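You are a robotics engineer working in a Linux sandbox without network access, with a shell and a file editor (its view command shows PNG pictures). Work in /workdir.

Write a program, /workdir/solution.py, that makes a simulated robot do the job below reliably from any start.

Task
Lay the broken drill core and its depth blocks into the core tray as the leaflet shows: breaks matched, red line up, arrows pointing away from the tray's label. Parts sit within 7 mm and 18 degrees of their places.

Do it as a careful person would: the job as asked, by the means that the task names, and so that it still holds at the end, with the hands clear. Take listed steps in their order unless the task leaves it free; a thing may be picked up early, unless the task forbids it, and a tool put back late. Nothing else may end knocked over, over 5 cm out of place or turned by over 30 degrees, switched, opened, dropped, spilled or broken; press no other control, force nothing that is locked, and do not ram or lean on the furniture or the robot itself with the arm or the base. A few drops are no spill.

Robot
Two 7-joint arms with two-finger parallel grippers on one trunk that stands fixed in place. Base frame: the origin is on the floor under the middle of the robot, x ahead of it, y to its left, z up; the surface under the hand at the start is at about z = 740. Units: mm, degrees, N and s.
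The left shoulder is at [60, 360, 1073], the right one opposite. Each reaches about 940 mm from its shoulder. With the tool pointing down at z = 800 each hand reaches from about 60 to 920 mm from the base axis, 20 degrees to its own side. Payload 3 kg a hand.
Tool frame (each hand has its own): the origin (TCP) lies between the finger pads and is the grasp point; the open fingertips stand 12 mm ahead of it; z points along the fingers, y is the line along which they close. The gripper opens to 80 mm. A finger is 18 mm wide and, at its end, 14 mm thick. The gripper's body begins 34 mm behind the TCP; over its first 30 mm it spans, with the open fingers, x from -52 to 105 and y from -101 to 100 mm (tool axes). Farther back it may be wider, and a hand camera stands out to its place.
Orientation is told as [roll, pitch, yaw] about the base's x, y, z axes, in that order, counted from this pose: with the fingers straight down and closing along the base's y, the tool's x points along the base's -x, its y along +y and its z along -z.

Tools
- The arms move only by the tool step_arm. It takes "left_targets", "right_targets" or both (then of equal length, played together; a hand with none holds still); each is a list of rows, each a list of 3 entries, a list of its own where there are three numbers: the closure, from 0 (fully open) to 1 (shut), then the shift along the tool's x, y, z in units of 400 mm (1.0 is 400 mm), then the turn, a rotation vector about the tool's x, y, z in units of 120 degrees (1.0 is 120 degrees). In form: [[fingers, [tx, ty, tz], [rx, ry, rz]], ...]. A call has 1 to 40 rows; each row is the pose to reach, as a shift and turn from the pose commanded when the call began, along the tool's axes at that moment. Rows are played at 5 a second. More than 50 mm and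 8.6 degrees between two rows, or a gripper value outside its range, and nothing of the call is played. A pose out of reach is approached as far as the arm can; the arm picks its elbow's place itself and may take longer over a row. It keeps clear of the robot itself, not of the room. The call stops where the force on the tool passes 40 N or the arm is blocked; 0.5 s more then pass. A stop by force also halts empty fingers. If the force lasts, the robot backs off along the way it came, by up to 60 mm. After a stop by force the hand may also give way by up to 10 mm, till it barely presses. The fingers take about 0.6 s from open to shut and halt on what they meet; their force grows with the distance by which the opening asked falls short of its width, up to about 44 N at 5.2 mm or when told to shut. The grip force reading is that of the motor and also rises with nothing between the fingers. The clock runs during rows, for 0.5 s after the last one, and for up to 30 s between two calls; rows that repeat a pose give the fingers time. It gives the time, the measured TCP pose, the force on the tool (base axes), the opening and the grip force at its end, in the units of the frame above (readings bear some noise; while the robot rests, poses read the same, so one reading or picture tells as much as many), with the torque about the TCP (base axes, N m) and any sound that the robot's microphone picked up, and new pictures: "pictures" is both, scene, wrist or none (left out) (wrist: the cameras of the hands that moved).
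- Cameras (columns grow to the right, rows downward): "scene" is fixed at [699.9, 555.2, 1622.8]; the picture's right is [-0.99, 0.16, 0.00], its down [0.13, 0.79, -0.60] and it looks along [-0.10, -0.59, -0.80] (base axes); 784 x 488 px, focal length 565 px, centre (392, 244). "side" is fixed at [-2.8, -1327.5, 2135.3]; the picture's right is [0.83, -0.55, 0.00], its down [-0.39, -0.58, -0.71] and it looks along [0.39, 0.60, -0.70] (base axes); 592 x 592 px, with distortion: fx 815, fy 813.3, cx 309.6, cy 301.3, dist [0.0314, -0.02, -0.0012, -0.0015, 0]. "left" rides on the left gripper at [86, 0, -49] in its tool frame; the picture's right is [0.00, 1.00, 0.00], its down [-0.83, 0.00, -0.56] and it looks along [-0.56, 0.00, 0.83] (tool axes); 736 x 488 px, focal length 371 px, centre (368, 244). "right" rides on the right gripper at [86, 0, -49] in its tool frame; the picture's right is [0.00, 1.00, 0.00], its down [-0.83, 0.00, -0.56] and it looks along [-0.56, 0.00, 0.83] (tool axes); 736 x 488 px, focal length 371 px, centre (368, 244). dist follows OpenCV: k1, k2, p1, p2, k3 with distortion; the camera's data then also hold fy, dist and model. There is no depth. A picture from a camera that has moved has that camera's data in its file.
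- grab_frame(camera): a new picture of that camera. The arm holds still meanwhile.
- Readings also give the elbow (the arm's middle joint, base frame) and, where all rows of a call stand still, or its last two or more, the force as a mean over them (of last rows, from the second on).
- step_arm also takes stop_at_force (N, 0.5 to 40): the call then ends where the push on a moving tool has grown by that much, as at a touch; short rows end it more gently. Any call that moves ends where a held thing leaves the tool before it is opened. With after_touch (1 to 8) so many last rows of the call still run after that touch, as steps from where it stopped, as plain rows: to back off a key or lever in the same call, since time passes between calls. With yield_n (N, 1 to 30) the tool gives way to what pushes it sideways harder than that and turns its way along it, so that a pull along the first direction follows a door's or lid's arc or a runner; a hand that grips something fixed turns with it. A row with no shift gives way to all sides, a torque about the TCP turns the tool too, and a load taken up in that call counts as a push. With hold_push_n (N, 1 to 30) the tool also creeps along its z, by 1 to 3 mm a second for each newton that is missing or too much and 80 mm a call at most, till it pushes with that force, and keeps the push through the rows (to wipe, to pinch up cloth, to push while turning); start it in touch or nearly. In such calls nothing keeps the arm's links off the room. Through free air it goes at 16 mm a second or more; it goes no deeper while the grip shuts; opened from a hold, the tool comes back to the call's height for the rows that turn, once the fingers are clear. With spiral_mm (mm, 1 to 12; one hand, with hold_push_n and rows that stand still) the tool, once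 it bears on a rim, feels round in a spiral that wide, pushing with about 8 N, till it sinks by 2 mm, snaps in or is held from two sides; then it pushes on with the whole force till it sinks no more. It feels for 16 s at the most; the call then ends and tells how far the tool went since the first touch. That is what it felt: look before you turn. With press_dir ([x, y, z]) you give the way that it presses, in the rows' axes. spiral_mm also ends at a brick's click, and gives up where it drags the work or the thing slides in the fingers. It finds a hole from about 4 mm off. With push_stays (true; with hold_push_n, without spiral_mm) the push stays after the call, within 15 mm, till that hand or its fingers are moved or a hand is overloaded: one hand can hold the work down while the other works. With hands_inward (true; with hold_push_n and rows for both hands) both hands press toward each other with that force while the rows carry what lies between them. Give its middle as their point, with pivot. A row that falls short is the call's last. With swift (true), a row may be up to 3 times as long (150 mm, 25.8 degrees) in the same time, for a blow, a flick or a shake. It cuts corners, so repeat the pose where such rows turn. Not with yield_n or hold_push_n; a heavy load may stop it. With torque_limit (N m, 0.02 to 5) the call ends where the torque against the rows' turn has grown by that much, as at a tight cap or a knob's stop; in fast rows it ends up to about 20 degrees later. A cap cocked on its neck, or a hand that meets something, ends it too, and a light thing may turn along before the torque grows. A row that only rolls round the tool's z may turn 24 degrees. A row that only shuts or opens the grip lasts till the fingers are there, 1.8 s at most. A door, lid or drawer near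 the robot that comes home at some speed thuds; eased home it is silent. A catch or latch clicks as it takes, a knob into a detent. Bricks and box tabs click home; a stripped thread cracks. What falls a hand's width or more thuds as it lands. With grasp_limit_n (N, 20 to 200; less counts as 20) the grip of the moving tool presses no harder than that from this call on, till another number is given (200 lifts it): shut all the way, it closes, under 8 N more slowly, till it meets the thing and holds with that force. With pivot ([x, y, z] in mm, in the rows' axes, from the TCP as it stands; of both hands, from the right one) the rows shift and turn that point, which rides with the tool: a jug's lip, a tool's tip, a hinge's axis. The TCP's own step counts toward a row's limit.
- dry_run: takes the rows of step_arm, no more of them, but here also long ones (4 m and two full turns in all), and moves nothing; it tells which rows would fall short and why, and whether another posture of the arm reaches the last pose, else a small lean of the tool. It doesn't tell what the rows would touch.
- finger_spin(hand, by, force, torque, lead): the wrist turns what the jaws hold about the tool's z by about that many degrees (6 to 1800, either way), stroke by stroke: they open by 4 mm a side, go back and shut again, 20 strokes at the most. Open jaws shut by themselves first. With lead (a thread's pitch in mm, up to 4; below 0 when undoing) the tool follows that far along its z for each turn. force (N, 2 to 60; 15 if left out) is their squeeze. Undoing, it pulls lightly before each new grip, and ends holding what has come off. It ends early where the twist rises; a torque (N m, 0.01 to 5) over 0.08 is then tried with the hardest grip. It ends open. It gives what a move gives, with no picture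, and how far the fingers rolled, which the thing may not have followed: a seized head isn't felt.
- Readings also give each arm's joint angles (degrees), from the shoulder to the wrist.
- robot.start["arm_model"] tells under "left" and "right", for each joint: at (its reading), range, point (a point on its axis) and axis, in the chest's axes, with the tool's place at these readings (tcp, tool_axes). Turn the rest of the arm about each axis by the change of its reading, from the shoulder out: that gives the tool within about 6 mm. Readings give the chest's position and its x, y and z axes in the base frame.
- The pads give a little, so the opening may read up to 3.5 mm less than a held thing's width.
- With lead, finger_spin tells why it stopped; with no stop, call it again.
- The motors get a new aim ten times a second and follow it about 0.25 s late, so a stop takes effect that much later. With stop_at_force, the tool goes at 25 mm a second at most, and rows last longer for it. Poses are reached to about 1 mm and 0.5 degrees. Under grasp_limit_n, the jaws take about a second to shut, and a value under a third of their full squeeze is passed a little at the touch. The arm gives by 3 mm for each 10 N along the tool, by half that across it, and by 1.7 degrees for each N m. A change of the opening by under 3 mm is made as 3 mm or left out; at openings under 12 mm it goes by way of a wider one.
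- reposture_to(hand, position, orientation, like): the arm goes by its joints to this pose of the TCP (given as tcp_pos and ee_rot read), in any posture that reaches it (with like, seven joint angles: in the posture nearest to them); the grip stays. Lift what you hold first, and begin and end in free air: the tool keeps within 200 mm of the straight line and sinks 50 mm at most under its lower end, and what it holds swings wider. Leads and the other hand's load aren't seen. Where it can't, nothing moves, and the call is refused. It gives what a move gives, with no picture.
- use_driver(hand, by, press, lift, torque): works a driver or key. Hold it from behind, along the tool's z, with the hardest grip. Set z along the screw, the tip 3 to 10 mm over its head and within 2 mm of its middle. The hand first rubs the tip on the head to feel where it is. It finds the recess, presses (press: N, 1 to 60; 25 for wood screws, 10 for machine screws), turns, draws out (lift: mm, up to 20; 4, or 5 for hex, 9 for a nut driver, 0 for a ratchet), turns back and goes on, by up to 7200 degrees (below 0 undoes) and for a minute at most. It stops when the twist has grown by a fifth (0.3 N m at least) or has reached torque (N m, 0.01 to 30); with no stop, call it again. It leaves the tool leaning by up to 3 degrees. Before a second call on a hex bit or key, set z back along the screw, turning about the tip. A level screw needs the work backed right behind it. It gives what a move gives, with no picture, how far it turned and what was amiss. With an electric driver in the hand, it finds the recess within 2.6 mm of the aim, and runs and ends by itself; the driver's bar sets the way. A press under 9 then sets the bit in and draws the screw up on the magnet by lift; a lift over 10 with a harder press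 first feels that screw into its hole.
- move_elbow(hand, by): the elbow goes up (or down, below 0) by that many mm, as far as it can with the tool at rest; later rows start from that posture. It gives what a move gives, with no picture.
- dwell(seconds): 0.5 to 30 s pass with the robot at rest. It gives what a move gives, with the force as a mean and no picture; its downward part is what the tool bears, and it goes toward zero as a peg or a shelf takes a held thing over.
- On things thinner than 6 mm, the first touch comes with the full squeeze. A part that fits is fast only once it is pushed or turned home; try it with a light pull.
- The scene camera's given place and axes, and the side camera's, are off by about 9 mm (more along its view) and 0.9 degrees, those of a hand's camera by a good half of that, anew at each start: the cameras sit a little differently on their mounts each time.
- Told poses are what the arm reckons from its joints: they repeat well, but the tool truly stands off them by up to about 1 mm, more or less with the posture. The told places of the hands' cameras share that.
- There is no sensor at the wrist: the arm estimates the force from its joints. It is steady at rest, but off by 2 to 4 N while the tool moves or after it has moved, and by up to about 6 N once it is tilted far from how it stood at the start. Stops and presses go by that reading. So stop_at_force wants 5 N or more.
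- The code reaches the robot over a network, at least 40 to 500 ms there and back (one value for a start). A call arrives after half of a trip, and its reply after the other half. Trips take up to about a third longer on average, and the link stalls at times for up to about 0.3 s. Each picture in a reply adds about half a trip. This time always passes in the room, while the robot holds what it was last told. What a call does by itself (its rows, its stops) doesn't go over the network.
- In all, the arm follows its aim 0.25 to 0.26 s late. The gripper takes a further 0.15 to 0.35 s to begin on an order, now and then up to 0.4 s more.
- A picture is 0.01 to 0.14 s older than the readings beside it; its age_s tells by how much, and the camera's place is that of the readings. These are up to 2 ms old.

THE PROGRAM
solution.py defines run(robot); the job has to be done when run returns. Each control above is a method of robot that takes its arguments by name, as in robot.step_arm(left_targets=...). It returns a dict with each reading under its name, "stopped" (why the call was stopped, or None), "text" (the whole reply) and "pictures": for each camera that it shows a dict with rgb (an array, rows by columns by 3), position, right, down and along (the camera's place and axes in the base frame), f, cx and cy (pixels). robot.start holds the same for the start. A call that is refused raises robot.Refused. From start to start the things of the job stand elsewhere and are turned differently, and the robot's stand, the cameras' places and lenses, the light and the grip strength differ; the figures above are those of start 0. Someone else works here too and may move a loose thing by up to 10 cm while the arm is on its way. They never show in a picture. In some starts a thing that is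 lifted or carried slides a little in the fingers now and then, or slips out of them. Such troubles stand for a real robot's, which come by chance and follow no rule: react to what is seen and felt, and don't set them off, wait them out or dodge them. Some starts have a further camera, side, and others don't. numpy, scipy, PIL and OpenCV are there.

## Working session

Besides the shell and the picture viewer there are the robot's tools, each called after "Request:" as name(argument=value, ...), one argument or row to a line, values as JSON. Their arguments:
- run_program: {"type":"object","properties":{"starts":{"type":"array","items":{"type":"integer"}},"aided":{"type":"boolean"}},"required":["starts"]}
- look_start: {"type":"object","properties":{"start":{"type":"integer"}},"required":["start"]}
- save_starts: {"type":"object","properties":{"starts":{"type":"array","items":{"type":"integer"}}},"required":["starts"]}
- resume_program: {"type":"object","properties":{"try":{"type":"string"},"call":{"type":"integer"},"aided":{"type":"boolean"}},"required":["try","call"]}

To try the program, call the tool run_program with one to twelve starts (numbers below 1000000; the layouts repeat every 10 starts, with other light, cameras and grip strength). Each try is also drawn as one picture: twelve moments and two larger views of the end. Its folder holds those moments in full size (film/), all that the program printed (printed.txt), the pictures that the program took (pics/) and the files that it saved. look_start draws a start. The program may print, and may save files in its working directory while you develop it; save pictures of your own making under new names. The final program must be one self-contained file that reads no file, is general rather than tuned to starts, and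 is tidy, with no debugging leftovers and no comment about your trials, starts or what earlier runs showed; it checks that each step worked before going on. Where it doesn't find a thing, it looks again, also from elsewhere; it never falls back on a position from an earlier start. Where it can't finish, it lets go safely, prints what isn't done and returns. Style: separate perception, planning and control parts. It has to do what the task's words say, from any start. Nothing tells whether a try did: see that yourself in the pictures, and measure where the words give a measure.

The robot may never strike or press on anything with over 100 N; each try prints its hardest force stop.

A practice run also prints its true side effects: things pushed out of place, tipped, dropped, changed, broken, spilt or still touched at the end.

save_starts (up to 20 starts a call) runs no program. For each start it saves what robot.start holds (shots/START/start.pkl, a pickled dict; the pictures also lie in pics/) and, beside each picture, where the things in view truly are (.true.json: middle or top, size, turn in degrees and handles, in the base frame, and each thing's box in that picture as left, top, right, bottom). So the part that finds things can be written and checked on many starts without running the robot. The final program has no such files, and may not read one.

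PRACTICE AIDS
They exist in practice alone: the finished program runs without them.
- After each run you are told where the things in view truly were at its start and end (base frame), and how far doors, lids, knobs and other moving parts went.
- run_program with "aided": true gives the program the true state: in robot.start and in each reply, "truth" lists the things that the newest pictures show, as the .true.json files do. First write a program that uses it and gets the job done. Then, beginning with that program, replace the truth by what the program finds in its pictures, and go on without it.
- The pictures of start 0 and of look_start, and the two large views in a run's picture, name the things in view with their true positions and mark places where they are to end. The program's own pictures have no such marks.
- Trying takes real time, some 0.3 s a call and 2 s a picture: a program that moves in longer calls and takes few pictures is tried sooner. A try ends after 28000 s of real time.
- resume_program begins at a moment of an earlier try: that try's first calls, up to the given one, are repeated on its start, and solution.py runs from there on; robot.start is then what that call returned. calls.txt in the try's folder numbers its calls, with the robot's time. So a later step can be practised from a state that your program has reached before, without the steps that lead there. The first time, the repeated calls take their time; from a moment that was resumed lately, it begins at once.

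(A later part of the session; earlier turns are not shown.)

```bash
cd /workdir && cat src/c_find.py
```

```text
# ======================================================================================
# Perception: finding things
# ======================================================================================

CELL = 4.0
GROUND = grid(np.arange(380, 1040, CELL), np.arange(-1000, 760, CELL), [0])[:, :, 0]


def usual_table_colour(pictures, height):
    """The table's colour in a camera: that which best explains the commonest colours in its pictures."""
    points = GROUND[::2, ::2].reshape(-1, 3) + height * Z
    colours = np.concatenate([sample(log_colours(picture.rgb, 1.5), picture.project(points))[picture.shows(points)]
                              for picture in pictures])
    tints, casts = cKDTree(colours[:, :2]), grid(np.arange(-0.1, 0.3, 0.01), np.arange(-0.4, 0, 0.01)).reshape(-1, 2)
    counts = [tints.query_ball_point(casts + COLOURS[name][0][0][:2], 0.025, return_length=True)
              for name in ("table", "pale", "tray", "wood")]
    middle = casts[np.sqrt(counts).sum(axis=0).argmax()]
    for _ in range(3):
        middle = np.median(colours[tints.query_ball_point(middle[:2], 0.03)], axis=0)
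    return middle


def ground_map(pictures, colour, height):
    """How much of a colour the pictures show at each cell of a level plane."""
    return seen_share(pictures, [picture.share(colour) for picture in pictures], GROUND + height * Z)


def peaks_of(scores, least, apart):
    """The cells of a map's peaks, best first."""
    scores = scores.copy()
    while scores.max() > least:
        cell = np.unravel_index(scores.argmax(), scores.shape)
        yield cell
        scores[norm(GROUND - GROUND[cell]) < apart] = least


def board_guesses(pictures, shape, height):
    """For each flat thing like the tray that may lie on the table, its rough poses at four quarter turns."""
    shares = ground_map(pictures, shape.colour, height + 14) - ground_map(pictures, "table", height + 14)
    cells = grid(*[np.arange(-54, 55) * CELL] * 2, [0])[:, :, 0]
    scores = []
    for yaw in range(0, 180, 2):
        outside = (np.abs(local(pose(yaw=yaw), cells)) - shape.high)[..., :2].max(axis=-1) - 6
        weights = np.clip(-outside / CELL, -1, 1) * np.clip((24 - outside) / CELL, 0, 1)
        scores.append(cv2.filter2D(shares, -1, weights / weights.clip(0).sum()))
    scores = np.array(scores)
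    for peak in peaks_of(scores.max(axis=0), 0.45, 200):
        near = norm(GROUND - GROUND[peak]) < 40
        yaws = 2 * scores[:, peak[0], peak[1]].argmax() + np.arange(0, 360, 90)
        yield [pose(GROUND[near][scores[yaw % 180 // 2][near].argmax()] + height * Z, yaw) for yaw in yaws]


def spots_like(pictures, shape, height):
    """Places where the pictures show a patch of a part's colour amid the table, a rack or the tray."""
    radii = norm(grid(*[np.arange(-17, 18) * CELL] * 2))
    disc, ring = np.exp(-0.5 * (radii / 11) ** 2), (radii > 45) & (radii < 68)
    points, scores = GROUND + (height + 20) * Z, 0.0
    for picture in pictures:
        pixels = picture.project(points)
        shown = sample(picture.open, pixels) * (unit(picture.eye - points)[..., 2] > 0.42)
        own = shown * sample(picture.body(shape), pixels)
        seen, around, ground = (cv2.filter2D(image, -1, ring / ring.sum())
                                for image in (shown, own, shown * sample(picture.share("ground"), pixels)))
        seen = np.maximum(seen, 0.3)
        patch = cv2.filter2D(own, -1, disc / disc.sum()) - around / seen
        scores = np.maximum(scores, patch * np.minimum(2 * ground / seen, 1))
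    return [points[cell] for cell in itertools.islice(peaks_of(scores, 0.4, 45), 24)]


def overlap(pictures, shape, frame, scale=1.0, covers=()):
    """The area of a shape's outline in the pictures, less some convex covers', and how much of it has its colour."""
    bodies, total = [apply(frame, shape.corners * scale), *covers], np.zeros(2)
    for picture in pictures:
        outlines = [cv2.convexHull((8 * picture.project(corners)).astype(np.int32))[:, 0] for corners in bodies]
        low, high = (outlines[0].min(axis=0) // 8).clip(0), (outlines[0].max(axis=0) // 8 + 2).clip(0)
        window = np.s_[low[1]:high[1], low[0]:high[0]]
        if picture.open[window].size:
            mask = np.zeros_like(picture.open[window])
            for outline in outlines:
                cv2.fillConvexPoly(mask, outline - 8 * low, int(outline is outlines[0]), shift=3)
            mask *= picture.open[window]
            pixel = local(picture.pose, frame[:3, 3])[2] / picture.focal
            total += np.array([mask.sum(), (mask * picture.body(shape)[window]).sum()]) * pixel ** 2
    return total / len(pictures)


def contrast(pictures, shape, frame, others=()):
    """How much more of a shape's colour lies within its outline than just outside it, from 0 to 1.

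    Neighbours are left out where they are tall enough to hide the shape, or have its colour.
    """
    covers = [apply(other.pose, prism.corners)
              for other in others if other.distance(frame[None, :3, 3], 70)[0] < 70
              for prism in other.shape.prisms if np.ptp(prism.corners[:, 2]) > 25 or other.shape.colour == shape.colour]
    inner = overlap(pictures, shape, frame, 1.0, covers)
    outer = overlap(pictures, shape, frame, 1 + 8 / shape.high, covers) - inner
    return inner[1] / max(inner[0], 200) - outer[1] / max(outer[0], 200)


def match_outline(pictures, shape, frames):
    """Takes the best of some attitudes, and shifts and turns it until it covers the most of the shape's colour."""
    def gain(frame):
        return overlap(pictures, shape, frame) @ [-0.5, 1]

    best = frames[0]
    axes = [X, Y] + [unit(picture.eye - best[:3, 3]) for picture in pictures[:-1]]
    for size in (8, 4, 2):
        if size > 2:
            best = max([best] + [moved(frame, (best - frame)[:3, 3]) for frame in frames], key=gain)
        most = gain(best)
        steps = [(sign * size * axis, None) for axis in axes for sign in (1, -1)]
        steps += [(0, sign * 2 * size * Z) for sign in (1, -1)]
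        for _ in range(6):
            before = most
            for step in steps:
                trial = moved(best, *step)
                if (value := gain(trial)) > most:
                    best, most = trial, value
            if most == before:
                break
    return best


def mark_hidden(pictures, frame):
    return all(unit(local(frame, picture.eye))[2] < 0.2 for picture in pictures)


def match_mark(pictures, shape, frame):
    """Rolls a core's pose until its mark lies on the red in the pictures, or is out of sight if they show none."""
    frames = frame @ np.array([pose((x, 0, 0), roll=roll) for roll in range(-180, 180, 3) for x in (-3, 0, 3)])
    points, scores = apply(frames, shape.mark), 0.0
    for picture in pictures:
        plain = picture.camera.table_colour[0] + COLOURS[shape.colour][0][0][0]
        redness = np.clip((picture.colours()[..., 0] / 3 - plain) / 0.4, 0, 1) * picture.body(shape)
        facing = dot(unit(picture.eye - frames[:, :3, 3]), frames[:, :3, 2])
        scores += np.clip(2 * facing, 0, 1) * sample(picture.open * (redness - 0.25), picture.project(points)).mean(1)
        scores -= 0.01 * facing
    return frames[scores.argmax()]


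def best_views(pictures, shape, spot):
    """Up to three pictures from different places that show a patch of the shape's colour well."""
    def worth(picture):
        middle, around = (picture.project(spot + size * np.array([X, -X, Y, -Y])) for size in (10, 40))
        own = (sample(picture.body(shape), middle) * sample(picture.open, middle)).mean()
        return (own * (0.2 + sample(picture.open, around).mean()) / norm(picture.eye - spot)) ** 2 * (picture.eye - spot)[2]

    views = []
    for picture in sorted(pictures, key=worth, reverse=True):
        if all(norm(picture.eye - view.eye) > 60 and worth(picture) > 0.15 * worth(view) for view in views):
            views.append(picture)
    return views[:3]


def seen_through(picture, shape, frame):
    """The share of a part's top through which the picture shows the ground; near 0 if the part is there."""
    points = apply(frame, 0.75 * shape.skin)
    pixels = picture.project(points[points[:, 2] >= np.percentile(points[:, 2], 70)])
    shown, ground, own = (sample(image, pixels) for image in (picture.open, picture.share("ground"), picture.body(shape)))
    return (shown * np.minimum(ground, 1 - own)).mean()


def fit_part(views, shape, guess, others, **options):
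    """Like fit, with a score that also weighs the part's colour and how much of it is in view."""
    frame, score, count = fit(views, shape, guess, others, **options)
    shown = max(view.shows(apply(frame, shape.skin)).mean() for view in views)
    return Fit(frame, score * max(contrast(views, shape, frame, others), 0) * np.clip(2 * shown - 0.6, 0, 1), count)


def print_seen(picture, shape, frame):
    """How plainly a block shows its four digits where it should, from 0 to 1."""
    eye = unit(local(frame, picture.eye))
    points = grid([np.sign(eye[0]) * shape.high[0]], np.arange(-13.5, 14), [2.5, 6.5, 8, 9.5, 11, 12.5, 16.5])
    levels = sample(picture.colours()[..., 2], picture.project(apply(frame, points))).reshape(4, 7, -1).mean(axis=1)
    darkness = np.minimum(levels[:, 0], levels[:, -1]) - levels[:, 1:-1].mean(axis=1)
    return np.clip(darkness.min() / 0.08, 0, 1) * (abs(eye[0]) > 0.2)


def rough_poses(views, shape, spot, attitudes):
    """The poses in which a part's outline matches the patch of colour at a spot.

    A core's roll is told by its mark; where that is out of sight, several rolls are given.
    """
    for rest in attitudes:
        guess = match_outline(views, shape, [pose(spot, yaw) @ moved(rest, -20 * Z) for yaw in range(0, 360, 20)])
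        if contrast(views, shape, guess) < 0.4:
            continue
        if isinstance(shape, Block):
            yield guess
            continue
        for frame in (match_mark(views, shape, guess @ pose(yaw=yaw)) for yaw in (0, 180)):
            if mark_hidden(views, frame):
                yield from (match_outline(views, shape, [frame @ pose(roll=roll)]) for roll in (-72, -24, 24, 72))
            else:
                yield match_mark(views, shape, match_outline(views, shape, [frame]))


def stereo_points(first, second, known):
    """Points on the textured surfaces in two pictures taken side by side, but for those on known convex bodies."""
    right = unit(second.eye - first.eye)
    down = unit(np.cross(first.pose[:3, 2], right))
    pixels = grid(*map(np.arange, first.open.shape))[..., ::-1] - first.centre
    rays = pixels @ [right, down] + first.focal * np.cross(right, down)
    greys = [sample(cv2.GaussianBlur(picture.rgb[..., 1], (0, 0), 0.8), picture.project(picture.eye + rays))
             for picture in (first, second)]
    matcher = cv2.StereoSGBM_create(0, 128, 5, 200, 800, disp12MaxDiff=1, uniquenessRatio=20,
                                    speckleWindowSize=150, speckleRange=1)
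    disparity = matcher.compute(*(np.pad(grey, ((0, 0), (128, 0))) for grey in greys))[:, 128:] / 16
    textured = np.abs(cv2.Sobel(cv2.GaussianBlur(np.log(greys[0] + np.float32(30)), (0, 0), 1), -1, 1, 0)) > 0.12
    keep = textured & (800 * disparity > first.focal * norm(second.eye - first.eye))
    points = first.eye + rays[keep] * norm(second.eye - first.eye) / disparity[keep][:, None]
    points = points[::len(points) // 30000 + 1]
    colours = [sample(picture.colours(), picture.project(points)) for picture in (first, second)]
    shown = [sample(cv2.erode(picture.open - picture.mask(known), np.ones((25, 25))), picture.project(points))
             for picture in (first, second)]
    return points[(np.minimum(*shown) > 0.99) & (norm(colours[0] - colours[1]) < 0.2)]


def vacant(pictures, points):
    """Which points are in free air for sure, as a picture shows the table or a rack through them."""
    result = np.zeros(points.shape[:-1], bool)
    for picture in pictures:
        ground = cv2.erode(picture.open * (picture.share("table") + picture.share("wood")), np.ones((7, 7)))
        result |= sample(ground, picture.project(points)) > 0.8
    return result


def find_leaflet(pictures, tray):
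    """The leaflet's stand: the sloping plane beyond the tray on which all pictures agree about the print; or None."""
    def plane(step):
        return pose(tray[:3, 3] + (step[0], 0, 80), step[1] - 90, 0, LEAFLET_SLOPE)

    def accord(step):
        points, details = apply(plane(step), patch), []
        for picture, grey in zip(pictures, greys):
            pixels = picture.project(points)
            slopes = cv2.Sobel(cv2.GaussianBlur(sample(grey, pixels), (0, 0), 1.5), -1, 0, 1)
            details.append(np.tanh(4.5 * slopes) * cv2.erode(sample(picture.open, pixels), np.ones((7, 7))))
        return np.square(sum(details)).sum() / (np.square(details).sum() + 1e-6)

    patch = grid(np.arange(-150, 150, 3), np.arange(-60, 60, 3), [0])[:, :, 0]
    greys = [cv2.GaussianBlur(picture.colours()[..., 2], (0, 0), 1.5) for picture in pictures]
    steps = grid(np.arange(130, 290, 4), np.arange(-20, 21, 4)).reshape(-1, 2)
    accords = [accord(step) for step in steps]
    if max(accords) < 1.5 * np.median(accords):
        return None
    frame = plane(max(steps[np.argmax(accords)] + grid(*[np.arange(-3, 4)] * 2).reshape(-1, 2), key=accord))
    frame = frame @ pose((0, (tray[2, 3] - frame[2, 3]) / frame[2, 1], 0))
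    along = np.arange(-450, 450, 2)
    runs = ndimage.label(vacant(pictures, apply(frame, grid(along, np.arange(24, 120, 3), [0]))).mean((1, 2)) < 0.6)[0]
    along = along[runs == runs[len(runs) // 2]]
    return Thing(leaflet_stand(along[[0, -1]]), frame @ pose(roll=-LEAFLET_SLOPE))
```

```bash
cd /workdir && cat src/d_scene.py
```

```text
class Scene:
    """What is known of the table and of the things on it."""
    DOUBTFUL, FAIR, SURE, BEYOND_DOUBT, LIKELIER = 0.22, 0.35, 0.5, 0.8, 1.12

    def __init__(self):
        self.parts = [Part(name, shape, pose((x, y, TRAY_FLOOR - shape.low[2])))
                      for y, row in LEAFLET for name, x, shape in row]
        self.tray, self.racks = Thing(TRAY), []
        self.height = TABLE_HEIGHT
        self.bare, self.outline = np.zeros(GROUND.shape[:2], bool), None
        self.leaflet, self.clutter = None, cKDTree(np.empty((0, 3)))

    def boards(self):
        return [] if self.tray.pose is None else [self.tray, Thing(LABEL, self.tray.pose)] + self.racks

    def known_parts(self, without=None):
        return [part for part in self.parts if part.pose is not None and part is not without]

    def things(self, without=None):
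        return self.boards() + self.known_parts(without)

    def solids(self, without=None):
        return self.things(without) + ([self.leaflet] if self.leaflet else [])

    def places(self, part):
        return [self.tray.pose @ part.place @ turn for turn in part.shape.symmetries]

    def misfit(self, part, frame=None):
        """How far a part is, or would be at some pose, off its place, in mm and in degrees."""
        frame = part.pose if frame is None else frame
        if frame is None:
            return np.inf, np.inf
        steps = inverse(np.array(self.places(part))) @ frame
        return norm(steps[0, :3, 3]), norm(turn_of(steps)).min()

    def find_tray(self, pictures):
        """Finds the tray roughly, and its label's end by the colour."""
        label = grid(np.arange(-182, -164, 3), np.arange(-60, 61, 10), [5]).reshape(-1, 3)
        pale = [picture.share("pale") for picture in pictures]
        self.tray.pose = max(next(board_guesses(pictures, TRAY, self.height), [])[::2], default=None,
                             key=lambda guess: seen_share(pictures, pale, apply(guess, label)).mean())
        return self.tray.pose is not None

    def calibrate(self, pictures, cameras):
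        """Fits the tray's pose and the cameras' mounts together; at first without the channels, which look alike."""
        found = Fit(self.tray.pose, 0.0, 0)
        for _ in range(3):
            for shape, reaches in ((PLAIN_TRAY, (40, 30, 22, 16, 12)), (TRAY, (8, 6, 5, 3, 2, 1, 1))):
                found = fit(pictures, shape, moved(found.pose, (TABLE_HEIGHT - found.pose[2, 3]) * Z), (), reaches,
                            (20, 20, 4, 0.05, 0.05, 5), cameras=cameras)
            if found.score > self.BEYOND_DOUBT:
                break
        self.tray.pose, self.height = found.pose, found.pose[2, 3]
        return found.score > 0.7

    def fit_board(self, pictures, shape, guess):
        views = sorted(pictures, key=lambda picture: -picture.shows(apply(guess, shape.corners)).sum())[:4]
        return fit(views, shape, guess, self.known_parts(), (7, 5, 3, 2, 1.5), (10, 10, 0.3, 0.05, 0.05, 4))

    def check_tray(self, picture):
        """Measures the tray anew from close by, and tells whether it is still there."""
        found = fit([picture], TRAY, self.tray.pose, self.known_parts(), (4, 2, 1, 1), (0.5, 2, 0.1, 0.02, 0.02, 0.3))
        if found.score > self.FAIR:
            self.tray.pose = moved(found.pose, (self.height - found.pose[2, 3]) * Z)
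        return found.score > self.FAIR or found.count < 30

    def find_racks(self, pictures):
        fits = [max((self.fit_board(pictures, RACK, guess) for guess in guesses[:2]), key=score_of)
                for guesses in board_guesses(pictures, RACK, self.height)]
        self.racks = [Thing(RACK, found.pose) for found in fits if found.score > 0.25]

    def find_clutter(self, pairs, pictures):
        """Maps all else that stands up from the table as a cloud of points, with the room under it taken as solid."""
        def unexplained(points):
            points = points[(points[:, 2] > self.height + 25) & ~vacant(pictures, points)]
            for thing in self.solids():
                points = points[thing.distance(points, 30) > 25]
            return points

        known = [apply(thing.pose, thing.shape.corners) for thing in self.solids()]
        cloud = unexplained(np.concatenate([stereo_points(*pair, known) for pair in pairs]))
        cloud = thinned(cloud[cKDTree(cloud).query_ball_point(cloud, 10, return_length=True) >= 10], 4)
        beneath = thinned(np.concatenate([cloud - drop * Z for drop in range(8, 400, 8)]), 8)
        self.clutter = cKDTree(np.concatenate([cloud, unexplained(beneath)]))

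    def note_bare_table(self, picture):
        points = GROUND + self.height * Z
        steep = unit(picture.eye - points)[..., 2] > 0.5
        self.bare |= steep & (sample(picture.open * picture.share("table"), picture.project(points)) > 0.7)

    def find_outline(self):
        """The table's outline: the hull of the bare patches that hang together with the tray."""
        points = GROUND + self.height * Z
        tray = self.tray.distance(points, 10) < 5
        top = ndimage.binary_opening(self.bare, iterations=2) | tray
        labels = ndimage.label(ndimage.binary_dilation(top, iterations=6))[0]
        self.outline = cv2.convexHull(np.float32(points[top & (labels == labels[tray][0]), :2]))

    def gap_to_edge(self, frame):
        return cv2.pointPolygonTest(self.outline, frame[:2, 3].tolist(), True)

    def over_table(self, frame):
        rows, columns = np.abs(GROUND[:, 0, 0] - frame[0, 3]) < 22, np.abs(GROUND[0, :, 1] - frame[1, 3]) < 22
        foot = np.array([[*frame[:2, 3], self.height]])
        return self.bare[rows][:, columns].any() or any(board.distance(foot, 60)[0] < 60 for board in self.boards())

    def floor_under(self, frame):
        """How high above the table the channels lie at a place; 0 off the tray and the racks."""
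        return max((TRAY_FLOOR if board is self.tray else RACK_FLOOR for board in [self.tray] + self.racks
                    if (np.abs(local(board.pose, frame[:3, 3]))[:2] < board.shape.high[:2]).all()), default=0.0)

    def gap_to_things(self, part, points, limit):
        return min(thing.distance(points, limit).min() for thing in self.solids(part))

    def plausible(self, pictures, part, frame):
        """Whether a pose puts a part on the table, in no other thing's room and nowhere seen to be empty."""
        body = apply(frame, 0.6 * part.shape.skin)
        return (self.over_table(frame) and 0 < body[:, 2].min() - self.height < 60
                and self.gap_to_things(part, body, 1) > 0
                and all(seen_through(picture, part.shape, frame) < 0.3 for picture in pictures))

    def let_down(self, shape, frame, eye):
        """A level pose, slid along the line of sight until the shape bears on the table, a rack or the tray."""
        ray, floor = (eye - frame[:3, 3]) / (eye[2] - frame[2, 3]), self.height + self.floor_under(frame)
        skin = apply(frame, shape.skin)
        shifts = (floor - apply(frame, shape.corners)[:, 2].min() + np.arange(16)[:, None]) * ray
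        depths = -np.min([board.distance(skin + shifts[:, None], 1) for board in self.boards()], axis=(0, 2))
        return moved(frame, shifts[np.argmax(depths < 1.5)])

    def fit_lying(self, views, part, frame):
        """Fits a part near a pose, given that it lies level."""
        rest, rolls = part.shape.rests_near(frame)[0], isinstance(part.shape, Core)
        yaw, _, roll = angles_of(frame @ inverse(rest))
        level = pose(frame[:3, 3], yaw, 0, roll * rolls) @ moved(rest, -rest[:3, 3])
        found = fit_part(views, part.shape, self.let_down(part.shape, level, views[0].eye), self.things(part),
                         slack=(8, 8, 0.05, 15 if rolls else 0.2, 0.2, 15), axes=pose(yaw=yaw))
        return found._replace(score=found.score * self.LIKELIER)

    def weighed(self, views, part, found):
        """A fit with its score weighed by how usual its pose is, and by whether the part's print confirms it."""
        frame = found.pose
        if isinstance(part.shape, Core):
            oddness = mark_hidden(views, frame) + abs(frame[2, 0])
        else:
            oddness = 2 * ((frame[2, 2] < 0.95) - max(print_seen(view, part.shape, frame) for view in views))
        oddness -= 2 * np.less(self.misfit(part, frame), (5, 12)).all()
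        return found._replace(score=found.score / self.LIKELIER ** oddness)

    def best_fit(self, pictures, views, part, guesses):
        """The best plausible fit of a part to some of the pictures, from any of some rough poses.

        Where a part has room to lie level, it is unlikely to hang above that in much the same attitude.
        """
        fits, size = [], norm(part.shape.high)
        for guess in guesses:
            free = fit_part(views, part.shape, guess, self.things(part))
            if free.score > 0.1:
                lying = self.fit_lying(views, part, free.pose)
                rise = free.pose[2, 3] - lying.pose[2, 3]
                if rise < 3 and alike(free.pose, lying.pose, 15, np.degrees(7 / size)):
                    free = free._replace(pose=lying.pose)
                elif alike(free.pose, lying.pose, 60, np.degrees(max(rise, 7) / size)):
                    afloat = self.gap_to_things(part, apply(lying.pose, part.shape.skin), 1) > -4
                    free = free._replace(score=free.score / self.LIKELIER ** (4 * afloat))
                fits += [lying, free]
        return max((self.weighed(views, part, found) for found in fits if self.plausible(pictures, part, found.pose)),
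                   key=score_of, default=NO_FIT)

    def sighting(self, pictures, part, spot):
        """The best fit of a part to the patch of colour at a spot."""
        def best_of(attitudes):
            return self.best_fit(pictures, views, part, rough_poses(views, part.shape, spot, attitudes))

        found, views = NO_FIT, None
        for _ in range(2):
            spot = np.r_[spot[:2], self.height + 20]
            if views != (views := best_views(pictures, part.shape, spot)):
                found = best_of(part.shape.outlines)
                if found.score < self.BEYOND_DOUBT and self.gap_to_things(part, spot[None], 35) < 35:
                    found = max(found, best_of(part.shape.leanings), key=score_of)
            if found.score > self.DOUBTFUL:
                spot = found.pose[:3, 3]
        return found

    def find_parts(self, pictures):
        """Looks for all parts that have no known pose. Doubtful sightings are kept as clues."""
        missing = [part for part in self.parts if part.pose is None and not part.held]
        sightings = [(self.sighting(pictures, part, spot), part) for part in missing
                     for spot in spots_like(pictures, part.shape, self.height) if self.over_table(pose(spot))]
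        for found, part in sorted(sightings, key=lambda pair: -pair[0].score):
            if part.pose is None and found.score > self.DOUBTFUL and self.plausible([], part, found.pose):
                if found.score > self.SURE:
                    part.pose = found.pose
                    self.clutter = cKDTree(self.clutter.data[part.distance(self.clutter.data, 30) > 25])
                elif not any(alike(clue, found.pose, 30, 180) for clue in part.clues):
                    part.clues.append(found.pose)

    def measure(self, picture, part):
        """Fits a part anew near its known pose, or notes that it isn't there."""
        views = [picture]
        found = max(self.weighed(views, part, self.fit_lying(views, part, part.pose)),
                    self.best_fit(views, views, part, [part.pose]), key=score_of)
        if found.score < self.BEYOND_DOUBT:
            found = max(found, self.sighting(views, part, part.pose[:3, 3]), key=score_of)
        frames = found.pose @ np.array(part.shape.symmetries)
        frame = frames[norm(turn_of(inverse(part.pose) @ frames)).argmin()]
        if found.score > (self.DOUBTFUL if alike(frame, part.pose, 4, 8) else self.FAIR):
            part.pose = frame
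        else:
            part.lose()

    def review(self, picture, sought=()):
        """Takes in a new picture: measures the sought parts anew, and notes which others have left or turned up."""
        self.note_bare_table(picture)
        for part in self.known_parts():
            if part not in sought and seen_through(picture, part.shape, part.pose) > 0.4:
                part.lose()
        for part in sought:
            self.measure(picture, part)
        self.find_parts([picture])

    def measure_grasp(self, picture, part, tool, grasp):
        """The tool's pose in the frame of the part that it holds, as the picture shows it."""
        slack = (4, 0.4, 4, 6 if isinstance(part.shape, Core) else 1, 8, 1)
        best = Fit(tool @ inverse(grasp), self.FAIR, 0)
        for x, z, pitch in [(0, 0, 0)] + list(itertools.product((0, -10, 10), (4,), (0, -15, 15))):
            guess = tool @ pose((x, 0, z), 0, pitch) @ inverse(grasp)
            best = max(best, fit([picture], part.shape, guess, slack=slack, axes=tool), key=score_of)
            if best.score > 0.7:
                break
        return inverse(best.pose) @ tool
```

```bash
cd /workdir && cat src/e_plan.py
```

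```text
# ======================================================================================
# Planning
# ======================================================================================

HOVER, LOW_HOVER, SPARE_OPENING, SKEW_OPENING, STROKE = 55.0, 25.0, 8.0, 52.0, 34.0

# Poses of the tool in a part's frame. kind is the function that lists them.
Grasps = namedtuple("Grasps", "kind tools openings costs")

# One hold of a part, which is let go at end, raised by lift; or one stroke that rolls it toward end.
Move = namedtuple("Move", "cost part side kind grasp opening end lift", defaults=[None] * 7)
NO_MOVE = Move(np.inf)


def arm_joints(side, tools):
    """Where the wrist and the raised elbow are for these tool poses, and the way from the tool's axis to the wrist."""
    axes, shoulder = tools[:, :3, 2], SHOULDERS[side]
    behind, elbows = tools[:, :3, 3] - WRIST_BEHIND * axes, shoulder
    leftward = unit(np.cross(Z, behind - shoulder))
    for _ in range(2):
        hinges = np.cross(axes, elbows - behind)
        aside = unit(np.cross(hinges * np.sign(dot(hinges, leftward))[:, None] + 50 * leftward, axes))
        wrists = behind + WRIST_ASIDE * aside
        span, outward = norm(wrists - shoulder)[:, None], unit(wrists - shoulder)
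        along = (span ** 2 + UPPER_ARM ** 2 - FOREARM ** 2) / (2 * span)
        up = np.sqrt(np.maximum(UPPER_ARM ** 2 - along ** 2, 0)) * unit(Z - outward * outward[:, 2:])
        elbows = shoulder + along * outward + up
    return wrists, elbows, aside


def twists_of(side, tools, aside):
    """How far the arm's last joint is turned from the middle of its range."""
    return wrapped(bearing(aside, tools[:, :3, 0], tools[:, :3, 1]) + 45 * SIDES[side])


def posture_costs(side, tools):
    """How awkward these tool poses are for the arm; infinite where it can't take them."""
    wrists, elbows, aside = arm_joints(side, tools)
    slack = UPPER_ARM + FOREARM - norm(wrists - SHOULDERS[side])
    twist = np.abs(twists_of(side, tools, aside))
    bend, tilt = bearing(elbows - wrists, -tools[:, :3, 2], aside), tilt_of(tools @ FINGERS_DOWN)
    strains = np.maximum([tilt / 25, np.maximum((25 - slack) / 12, 0) ** 1.5, (twist - 130) / 14, (20 - bend) / 12], 0)
    off_trunk = (slack < 470) & (tools[:, 0, 3] > np.interp(tools[:, 2, 3], (900, 1000), (400, 280)))
    in_range = (slack > 6) & (twist < 156) & (bend > -10) & (bend < 155) & (tilt < 56)
    return np.where(off_trunk & in_range, np.square(strains).sum(axis=0), np.inf)


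def split(side, tool):
    """A tool pose as position, lean and yaw, with the yaw counted within the range of the arm's last joint."""
    lean = unit(np.cross(tool[:3, 2], Z)) * tilt_of(tool @ FINGERS_DOWN)
    yaw = angles_of(moved(tool, turn=-lean) @ FINGERS_DOWN)[0]
    outward = tool[:3, 3] - SHOULDERS[side]
    twist = twists_of(side, tool[None], arm_joints(side, tool[None])[2])[0]
    rough_yaw = np.degrees(np.arctan2(outward[1], outward[0])) - 45 * SIDES[side] + twist
    return np.r_[tool[:3, 3], lean[:2], rough_yaw + wrapped(yaw - rough_yaw)]


def path_through(side, tools, stride=30.0):
    """Tool poses in short steps from the first of the given ones through the others."""
    path = [tools[0]]
    for start, end in itertools.pairwise(split(side, tool) for tool in tools):
        count = int(np.ceil(max(norm((end - start)[:3]) / stride, norm((end - start)[3:]) / 7.0)))
        path += [moved(tool_pose(step[:3], step[5]), turn=np.r_[step[3:5], 0])
                 for step in np.linspace(start, end, count + 1)[1:]]


def above(tools, height):
    """Tool poses drawn upward in the plane of the pads, so that open fingers slip past what is between them."""
    closing = tools[..., :3, 1]
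    return moved(tools, height * unit(Z - closing * closing[..., 2:]))


def pad_depth(pitch):
    """How far a pad reaches below the TCP when the tool is pitched."""
    return PAD_AHEAD * np.cos(np.radians(pitch)) + PAD_HALF_WIDTH * abs(np.sin(np.radians(pitch)))


def some_of(grasps, chosen):
    return Grasps(grasps.kind, *(values[chosen] for values in grasps[1:]))


def grasps_from(kind, shape, holds):
    """Each hold is a frame on the part, how far the pads reach past it, the tool's pitch, the opening and a cost."""
    tools = np.array([frame @ pose((0, 0, pad_depth(pitch) - bite), 0, pitch) for frame, bite, pitch, _, _ in holds])
    tools = (tools[:, None] @ [FINGERS_DOWN, pose(yaw=180) @ FINGERS_DOWN]).reshape(-1, 4, 4)
    behind = dot(tools[:, :3, 2], tools[:, :3, 3]) - (tools[:, :3, 2] @ shape.corners.T).min(axis=1)
    return some_of(Grasps(kind, tools, *np.repeat([hold[3:] for hold in holds], 2, axis=0).T), behind < PALM_BEHIND - 1)


@functools.cache
def square_grasps(part):
    """The tool's poses in a part's frame in which the pads lie flat on the part."""
    if isinstance(shape := part.shape, Core):
        return grasps_from(square_grasps, shape, [
            (pose((x, 0, 0), roll=roll), bite, pitch, 2 * Core.RADIUS + SPARE_OPENING, cost + (x / 11) ** 2)
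            for x in (0, -12, 12, -24, 24) if abs(x) < shape.length / 2 - 12
            for roll in np.arange(-180, 180, 4.5) for pitch in range(-50, 51, 10)
            for bite, cost in ((9.0, 0.0), (4.8, 0.4), (2.8, 1.5 + abs(pitch) / 10))])
    return grasps_from(square_grasps, shape, [
        (pose(z * Z, yaw, quarter), bite, pitch, 2 * half_width + SPARE_OPENING, cost + z / 4)
        for yaw, half_width in ((0, shape.high[1]), (90, shape.high[0]))
        for quarter, z in ((0, 0), (180, 0), (90, 0), (-90, 0), (90, 9), (-90, 9)) for pitch in range(-50, 51, 5)
        for bite, cost in ((6.0, 0.0), (0.0, 0.4), (-8.5, 1.5)) if quarter == 0 or bite >= 0])


def contact_lengths(core, level, tools):
    """For each tool pose, how long a stretch of a core both pads close on. Its slanted ends don't count."""
    (x_low, _, z_low), (x_high, _, z_high), _ = FINGER_BOXES[0]
    start, end = core.prisms[0].ends + np.abs(core.prisms[0].slopes) * (Core.RADIUS, -Core.RADIUS)
    flanks = apply(level, grid(np.arange(start, end), (Core.RADIUS, -Core.RADIUS), [0]).reshape(-1, 3))
    x, _, z = apply(inverse(tools), flanks).T
    return ((x_low < x) & (x < x_high) & (z_low < z) & (z < z_high)).reshape(-1, 2, len(tools)).sum(axis=0).min(axis=0)


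def skew_grasps(part):
    """Grasps aslant across a part as it lies, or by a core's ends. They serve to bring it out of an awkward spot."""
    shape, (_, slope, roll) = part.shape, angles_of(part.pose)
    if isinstance(shape, Core):
        level = pose(roll=-roll)
        ways = [(90, 0, 9.0, 0), (90, 0, 1.0, 1), (0, 0, -2.0, 8)]
        ways += [(skew, x, bite, abs(skew) / 18 + abs(x) / 10)
                 for skew in (22, -22, 33, -33) for x in range(-24, 25, 8) for bite in (6.0, 11.0)]
    else:
        level = pose(pitch=slope, roll=roll).T
        ways = [(skew, 0, bite, 12 * (1 - np.abs(level @ pose(yaw=skew))[:, 1].max()) - bite / 4)
                for skew in range(0, 180, 15) for bite in (6.0, 1.0, -4.0)]
    _, tools, _, costs = grasps_from(skew_grasps, shape, [
        (level @ pose(yaw=skew, roll=lean) @ pose(x * X), bite, pitch, WIDE_OPEN, cost + abs(lean) / 10)
        for skew, x, bite, cost in ways for lean in range(-12, 13, 4) for pitch in range(-50, 51, 5)])
    if isinstance(shape, Core):
        aslant = np.abs(tools[:, 0, 1] * norm(tools[:, 1:3, 1])) > 0.28
        contacts = contact_lengths(shape, level, tools[aslant])
        costs[aslant] += np.where(contacts >= 12, 40 / contacts.clip(1), np.inf)
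    gaps = np.concatenate([shape.distance(apply(some, HAND.fingers(WIDE_OPEN)), 20).min(axis=1)
                           for some in np.array_split(tools, 40)])
    openings = np.clip(WIDE_OPEN - 2 * (gaps - 6), SKEW_OPENING, WIDE_OPEN)
    return some_of(Grasps(skew_grasps, tools, openings, costs), gaps > 2.5)


def touches(part):
    """The tool's poses in which one fingertip of the open hand lies on top of a core."""
    tools, costs = [], []
    for yaw, lean, pitch in itertools.product(range(0, 360, 15), (18, 12, -12, -18), range(-40, 41, 10)):
        tool = pose(yaw=yaw, roll=lean) @ tool_pose((0, 0, 0), 0, pitch)
        for finger in np.split(apply(tool, HAND_CORNERS.fingers(WIDE_OPEN)), 2):
            tip = finger[finger[:, 2] < finger[:, 2].min() + 0.1].mean(axis=0)
            for x in (0, 8, -8, 15, -15):
                tools.append(moved(tool, (x, 0, Core.RADIUS) - tip))
                costs.append((x / 10) ** 2)
    tools = pose(roll=-angles_of(part.pose)[2]) @ tools
    return Grasps(touches, tools, np.full(len(tools), WIDE_OPEN), np.array(costs))


def rolled(frame, distance):
    """A core's pose once it has rolled along the table, toward its right if the distance is above 0."""
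    return moved(frame @ pose(roll=np.degrees(distance / Core.RADIUS)), distance * np.cross(frame[:3, 0], Z))


def squared(move):
    """A move as it is once the jaws have turned a core that lay aslant between them."""
    up, closing = move.part.pose[2, :3], move.grasp[:3, 1]
    turn = moved(pose(), turn=up * np.degrees(np.arctan(closing[0] / (closing @ np.cross(up, X)))))
    return move._replace(grasp=turn @ move.grasp, end=move.end @ turn.T, opening=2 * Core.RADIUS + SPARE_OPENING)


def short_of(rest, start, shape):
    """The pose in which a part is let go for a rest. One hold can't make a quarter turn, so it tips the last bit."""
    axis = np.cross(rest[2, :3], start[2, :3])
    end = rest @ moved(pose(), turn=-15 * axis * (norm(axis) > 0.95))
    return moved(end, (apply(rest, shape.corners)[:, 2].min() - apply(end, shape.corners)[:, 2].min()) * Z)


class Planner:
    """Chooses moves and paths that keep the hand clear of all that the scene holds."""
    REGRASP, CLUTTER_RADIUS = 12.0, 10.0

    def __init__(self, scene):
        self.scene = scene
        self.mishaps = {side: [] for side in SIDES}

    def room(self, points, without=None, limit=16.0):
        """For each row of points, their least distance from the table and from all that is on it."""
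        columns = np.ascontiguousarray(np.moveaxis(points, -1, 0))
        lows, highs = columns.min(axis=2).T - limit, columns.max(axis=2).T + limit
        room = np.minimum(lows[:, 2] - self.scene.height, 0) + limit
        for thing in self.scene.solids(without):
            corners = apply(thing.pose, thing.shape.corners)
            near = ((lows < corners.max(axis=0)) & (highs > corners.min(axis=0))).all(axis=1)
            if near.any():
                room[near] = np.minimum(room[near], thing.distance(points[near], limit).min(axis=1))
        near = self.scene.clutter.query((lows + highs) / 2, distance_upper_bound=400)[0] < norm(highs - lows) / 2
        distances = self.scene.clutter.query(points[near], distance_upper_bound=limit + self.CLUTTER_RADIUS)[0]
        room[near] = np.minimum(room[near], distances.min(axis=1) - self.CLUTTER_RADIUS)
        return room

    def finger_room(self, tools, openings, without=None, hand=HAND):
        return self.room(apply(tools, hand.fingers(openings)), without)

    def arm_room(self, side, tools, without=None, hand=HAND):
        """The room around the hand's body, the wrist and the forearm."""
        wrists, elbows, aside = arm_joints(side, tools)
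        across, forearm = np.cross(tools[:, :3, 2], aside), unit(elbows - wrists)
        balls = [tools[:, :3, 3] - behind * tools[:, :3, 2] for behind in (140, 190, 240)]
        balls += [wrists + 50 * sign * across + back * forearm for sign in (-1, 0, 1) for back in (0, 70, 140)]
        return np.minimum(self.room(apply(tools, hand.body), without), self.room(np.stack(balls, 1), without, 71) - 55)

    def reach_costs(self, side, tools):
        """The cost of gripping or letting go at these tool poses, were there room all round."""
        costs = np.full(len(tools), np.inf)
        upright = (tools[:, 2, 2] < -0.55) & (np.abs(tools[:, 2, 1]) < 0.4)
        costs[upright] = posture_costs(side, tools[upright])
        return costs + sum(5 * alike(tools, mishap, 15, 12) for mishap in self.mishaps[side])

    def room_costs(self, side, part, tools, openings, most_lift, hand=HAND):
        """The cost of tight room at these tool poses, and how far each has to be raised to clear the fingers."""
        lifts, costs = np.zeros(len(tools)), np.full(len(tools), np.inf)
        fingers = self.finger_room(tools, openings, part, hand)
        if (wide := openings >= SKEW_OPENING).any():
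            fingers[wide] = np.minimum(fingers[wide], self.finger_room(tools[wide], 0.6 * openings[wide], part, hand))
        while (tight := (fingers < 0.8) & (lifts + 1.0 - fingers <= most_lift)).any():
            lifts[tight] += 1.0 - fingers[tight]
            fingers[tight] = self.finger_room(moved(tools[tight], lifts[tight, None] * Z), openings[tight], part, hand)
        clear = fingers >= 0.8
        if clear.any():
            tools = moved(tools[clear], lifts[clear, None] * Z)
            approach = np.concatenate([tools, above(tools, HOVER / 2), above(tools, HOVER), moved(tools, HOVER * Z)])
            body = self.arm_room(side, approach, part, hand).reshape(4, -1).min(axis=0)
            costs[clear] = np.where(body > 2, 5 * np.exp(-body / 3) + (lifts[clear] / 2.5) ** 2, np.inf)
        return costs, lifts

    def best_move(self, part, start, ends, bound=np.inf, grasps=None, sides=SIDES):
        """The best way to take a part in a single hold from a pose to any of some (pose, extra cost) pairs.

        The cheapest grasps are checked first with the hand's corners, and then with its whole skin.
        """
        grasps, best = grasps or square_grasps(part), Move(bound)
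        options = {}
        for side in sides:
            costs = grasps.costs + self.reach_costs(side, start @ grasps.tools)
            options[side] = some_of(grasps._replace(costs=costs), costs < bound)
        for (end, extra), side in itertools.product(ends, sides):
            kind, tools, openings, floor = some_of(options[side], options[side].costs + extra < best.cost)
            picks, puts = start @ tools, end @ tools
            floor = floor + extra + self.reach_costs(side, puts)
            costs, lifts, checks = floor.copy(), np.zeros(len(floor)), np.zeros(len(floor), int)
            while costs.min(initial=np.inf) < best.cost:
                first = costs.argmin()
                if checks[first] == 2:
                    best = Move(costs[first], part, side, kind, tools[first], openings[first], end, lifts[first])
                    break
                hand, count = ((HAND_CORNERS, 100), (HAND, 6))[checks[first]]
                due = np.flatnonzero((checks == checks[first]) & (costs < best.cost))
                due = due[np.argsort(costs[due])[:count]]
                checks[due] += 1
                costs[due] = floor[due] + self.room_costs(side, part, picks[due], openings[due], 0, hand)[0]
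                due = due[costs[due] < best.cost]
                more, lifts[due] = self.room_costs(side, part, puts[due], openings[due], 6, hand)
                costs[due] += more
        return best if best.side else NO_MOVE

    def goals(self, part, rolls=(0, -4.5, 4.5)):
        """The poses in which a part may be let go at its place; a core rights itself from a slight roll."""
        return [(place @ pose(roll=roll), (roll / 2.5) ** 2) for place in self.scene.places(part)
                for roll in (rolls if isinstance(part.shape, Core) else [0])]

    def free_spots(self, part):
        """Places on the bare table with much room around them, near the robot's middle."""
        points = GROUND + self.scene.height * Z
        bare = self.scene.bare.copy()
        for thing in self.scene.solids():
            bare[thing.distance(points + 10 * Z, 8) < 6] = thing is part and not self.scene.floor_under(part.pose)
        space = ndimage.distance_transform_edt(ndimage.binary_closing(bare)) * CELL
        farthest = np.max([norm((points - shoulder)[..., :2]) for shoulder in SHOULDERS.values()], axis=0)
        worth = (space > 30) * (np.minimum(space, 70) - np.maximum(farthest - 760, 0) / 8)
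        return [points[cell] for cell in itertools.islice(peaks_of(worth, 0, 50), 8)]

    def rests(self, part, attitudes, in_tray=True):
        """Free poses, each with a cost, in which a part can be set down to be taken anew; the cheapest first."""
        rests = [(pose(spot, yaw) @ rest, 2 + 0.3 * rank + 1.5 * abs(np.sin(np.radians(yaw))) + tilt_of(rest) / 2)
                 for rank, spot in enumerate(self.free_spots(part)) for rest in attitudes for yaw in range(0, 360, 45)]
        if in_tray and any(tilt_of(rest) < 1 for rest in attitudes):
            rests += [(self.scene.tray.pose @ pose((x, y, part.place[2, 3]), yaw), 0.0)
                      for x in range(-90, 91, 45) for y in (-TRAY_PITCH, 0) if y < part.place[1, 3] for yaw in (0, 180)]
        skins = apply(np.reshape([rest for rest, _ in rests], (-1, 4, 4)), part.shape.skin)
        free = self.room(skins + 2 * Z, part) > 0.5
        for other in self.scene.known_parts(part):
            free &= other.distance(skins, 20).min(axis=1) > 18
        return sorted(itertools.compress(rests, free), key=lambda pair: pair[1])

    def move_on(self, part):
        """The move that takes a part to its place, or else to a rest from which that is easier."""
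        goals = self.goals(part)
        best, found = self.best_move(part, part.pose, goals), 0
        if best.cost < self.REGRASP + 4:
            return best
        attitudes = [rest for rest in part.shape.rests_near(part.pose) if tilt_of(rest) < tilt_of(part.pose) + 9]
        for rest, extra in self.rests(part, attitudes):
            bound = best.cost - self.REGRASP
            if bound <= extra or found == 5:
                break
            move = self.best_move(part, part.pose, [(short_of(rest, part.pose, part.shape), extra)], bound)
            if move.side:
                own, *others = part.shape.rests_near(rest)
                righter = [(short_of(rest @ inverse(own) @ other, rest, part.shape), self.REGRASP + tilt_of(other) / 3)
                           for other in others if tilt_of(other) < tilt_of(rest) - 9]
                onward = self.best_move(part, rest, goals + righter, bound - move.cost)
                if onward.side:
                    best, found = move._replace(cost=move.cost + onward.cost + self.REGRASP), found + 1
        return best

    def move_aside(self, part):
        """A move that takes a part, much as it lies, to a free spot of the table."""
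        def to_table(grasps, attitude):
            rests = [(rest, extra) for rest, extra in self.rests(part, [attitude], False)
                     if norm((rest - part.pose)[:2, 3]) > 150]
            return self.best_move(part, part.pose, rests if self.can_take(part, part.pose, grasps) else [], grasps=grasps)

        attitude = part.shape.rests_near(part.pose)[0]
        if (move := to_table(square_grasps(part), attitude)).side:
            return move
        if isinstance(part.shape, Block):
            attitude = pose((0, 0, 0), 0, *angles_of(part.pose)[1:])
            attitude[2, 3] = -apply(attitude, part.shape.corners)[:, 2].min()
        return to_table(skew_grasps(part), attitude)

    def roll_on(self, part, suits):
        """A stroke that rolls a core over the table toward the nearest pose that suits."""
        best, scene = NO_MOVE, self.scene
        if isinstance(part.shape, Block) or scene.floor_under(part.pose) or abs(part.pose[2, 0]) > 0.05:
            return best
        for sign in (1, -1):
            ends = np.array([rolled(part.pose, sign * count * STROKE / 2) for count in range(1, 7)])
            free = np.minimum.accumulate(self.room(apply(ends, part.shape.skin) + 4 * Z, part)) > 2
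            end = next(filter(suits, ends[free]), None)
            if end is not None and scene.gap_to_edge(end) > min(scene.gap_to_edge(part.pose) - 12, 90):
                way = (end - part.pose)[:3, 3]
                move = self.best_move(part, part.pose, [(moved(part.pose, 0.75 * STROKE * unit(way)), norm(way))],
                                      best.cost, touches(part))
                best = move if move.side else best
        return best

    def can_take(self, part, frame, grasps=None, bound=30.0):
        return bool(self.best_move(part, frame, [(frame, 0.0)], bound, grasps).side)

    def next_move(self, part):
        """The next move toward laying a part. It may be that of another part, which is in the way."""
        def loose_within(frame, distance):
            gaps = {other: other.distance(apply(frame, part.shape.skin), 100).min()
                    for other in self.scene.known_parts(part) if self.scene.misfit(other)[0] > 12}
            return sorted((other for other in gaps if gaps[other] < distance), key=gaps.get)

        def moves():
            yield from map(self.move_aside, loose_within(place, 15))
            if loose_within(place, -3):
                return
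            if tilt_of(part.pose) > 45:
                yield self.roll_on(part, lambda end: tilt_of(end) < 30 and self.can_take(part, end, bound=3.0))
            if self.can_take(part, part.pose):
                yield self.move_on(part)
                if self.scene.gap_to_things(part, apply(part.pose, part.shape.skin), 30) == 30:
                    return
            yield self.move_aside(part)
            yield from map(self.move_aside, loose_within(part.pose, 60))
            yield self.roll_on(part, lambda end: self.can_take(part, end))

        place = self.scene.places(part)[0]
        return next((move for move in moves() if move.side), NO_MOVE)

    def refined(self, move):
        """Much the same move, fitted to the pose that its part is now known to have."""
        grasps = move.kind(move.part)
        ends = self.goals(move.part) if self.scene.misfit(move.part, move.end)[0] < 1 else [(move.end, 0.0)]
        return self.best_move(move.part, move.part.pose, ends, move.cost + 8,
                              some_of(grasps, alike(grasps.tools, move.grasp, 15, 20)), [move.side])

    def release(self, move, ends):
        """The move, its part already held, led to the best of some (pose, extra cost) pairs."""
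        if not ends:
            return NO_MOVE
        tools = np.array([end for end, _ in ends]) @ move.grasp
        costs, lifts = self.room_costs(move.side, move.part, tools, np.full(len(ends), move.opening), 8)
        costs += self.reach_costs(move.side, tools).clip(max=60) + [extra for _, extra in ends]
        best = costs.argmin()
        return move._replace(cost=costs[best], end=ends[best][0], lift=lifts[best]) if costs[best] < np.inf else NO_MOVE

    def hover_at(self, frame):
        """How high a part is held above a pose that it leaves or is bound for."""
        return HOVER if self.scene.floor_under(frame) else LOW_HOVER

    def entry(self, part, end):
        """The shift along the tray at which a part comes down clear of its neighbours."""
        shifts = np.arange(-10, 24, 0.5)[:, None] * self.scene.tray.pose[:3, 0]
        slices = np.concatenate([part.shape.corners * (share, 1, 1) for share in np.linspace(0, 1, 15)])
        room = self.room(apply(end, slices) + 8 * Z + shifts[:, None], part, 3.5)
        return shifts[np.argmax(room - 0.02 * norm(shifts))]

    def view_of(self, point, distance):
        """The arm and the tool pose that best show a point from above; None for both where there is none."""
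        aim = CAMERA_PLACE + distance * CAMERA_AIM
        yaws, pitches = grid((0, -35, 35), (15, 0, -15, -30)).reshape(-1, 2).T
        tools = np.array([tool_pose(point, yaw, pitch) @ pose(-aim) for yaw, pitch in zip(yaws, pitches)])
        best = np.inf, None, None
        for side in SIDES:
            clear = np.minimum(self.arm_room(side, tools), self.finger_room(tools, WIDE_OPEN)) > 15
            costs = posture_costs(side, tools) + np.abs(yaws) / 50 - pitches / 12 - SIDES[side] * point[1] / 200
            if clear.any() and costs[clear].min() < best[0]:
                best = costs[clear].min(), side, tools[clear][costs[clear].argmin()]
        return best[1:]

    def route(self, side, start, goal, opening, load=None):
        """A clear path between two tool poses, or None.

        load is a held part's points in the tool's frame. It is kept low near the table's edge, or away from it.
        """
        def via(tool, pull):
            level = tool[2, 3] if load is None else max(start[2, 3], goal[2, 3])
            return moved(tool, (level + rise - tool[2, 3]) * Z + pull * unit((SHOULDERS[side] - tool[:3, 3]) * [1, 1, 0]))

        def exposure(tool):
            return max(1 - self.scene.gap_to_edge(tool) / 130, 0) * (tool[2, 3] - self.scene.height) / 25

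        best, least = None, np.inf
        stride, pulls = (30, (0, 60, 160, 260)) if load is None else (20, (0, 60, -90, 160, 260))
        ways = itertools.product((0, 25, 45, 80, 150), pulls, pulls)
        for cost, rise, first, last in sorted((np.abs(way) @ (2, 1, 1) / 30, *way) for way in ways):
            if cost < least:
                path = path_through(side, [start, via(start, first), via(goal, last), goal], stride)
                cost += 30 * np.isinf(posture_costs(side, path[1:-1])).sum()
                cost += 0 if load is None else sum(map(exposure, path))
            if cost < least:
                rooms = [self.arm_room(side, path, hand=ROUGH_HAND), self.finger_room(path, opening, hand=ROUGH_HAND)]
                room = np.min(rooms if load is None else rooms + [self.room(apply(path, load))], axis=0)
                cost += np.sum(((14 - room[1:-1]).clip(0) / 4) ** 4)
                if cost < least and room.min() > min(1.5, room[0] - 1):
                    best, least = path, cost
        return best
```

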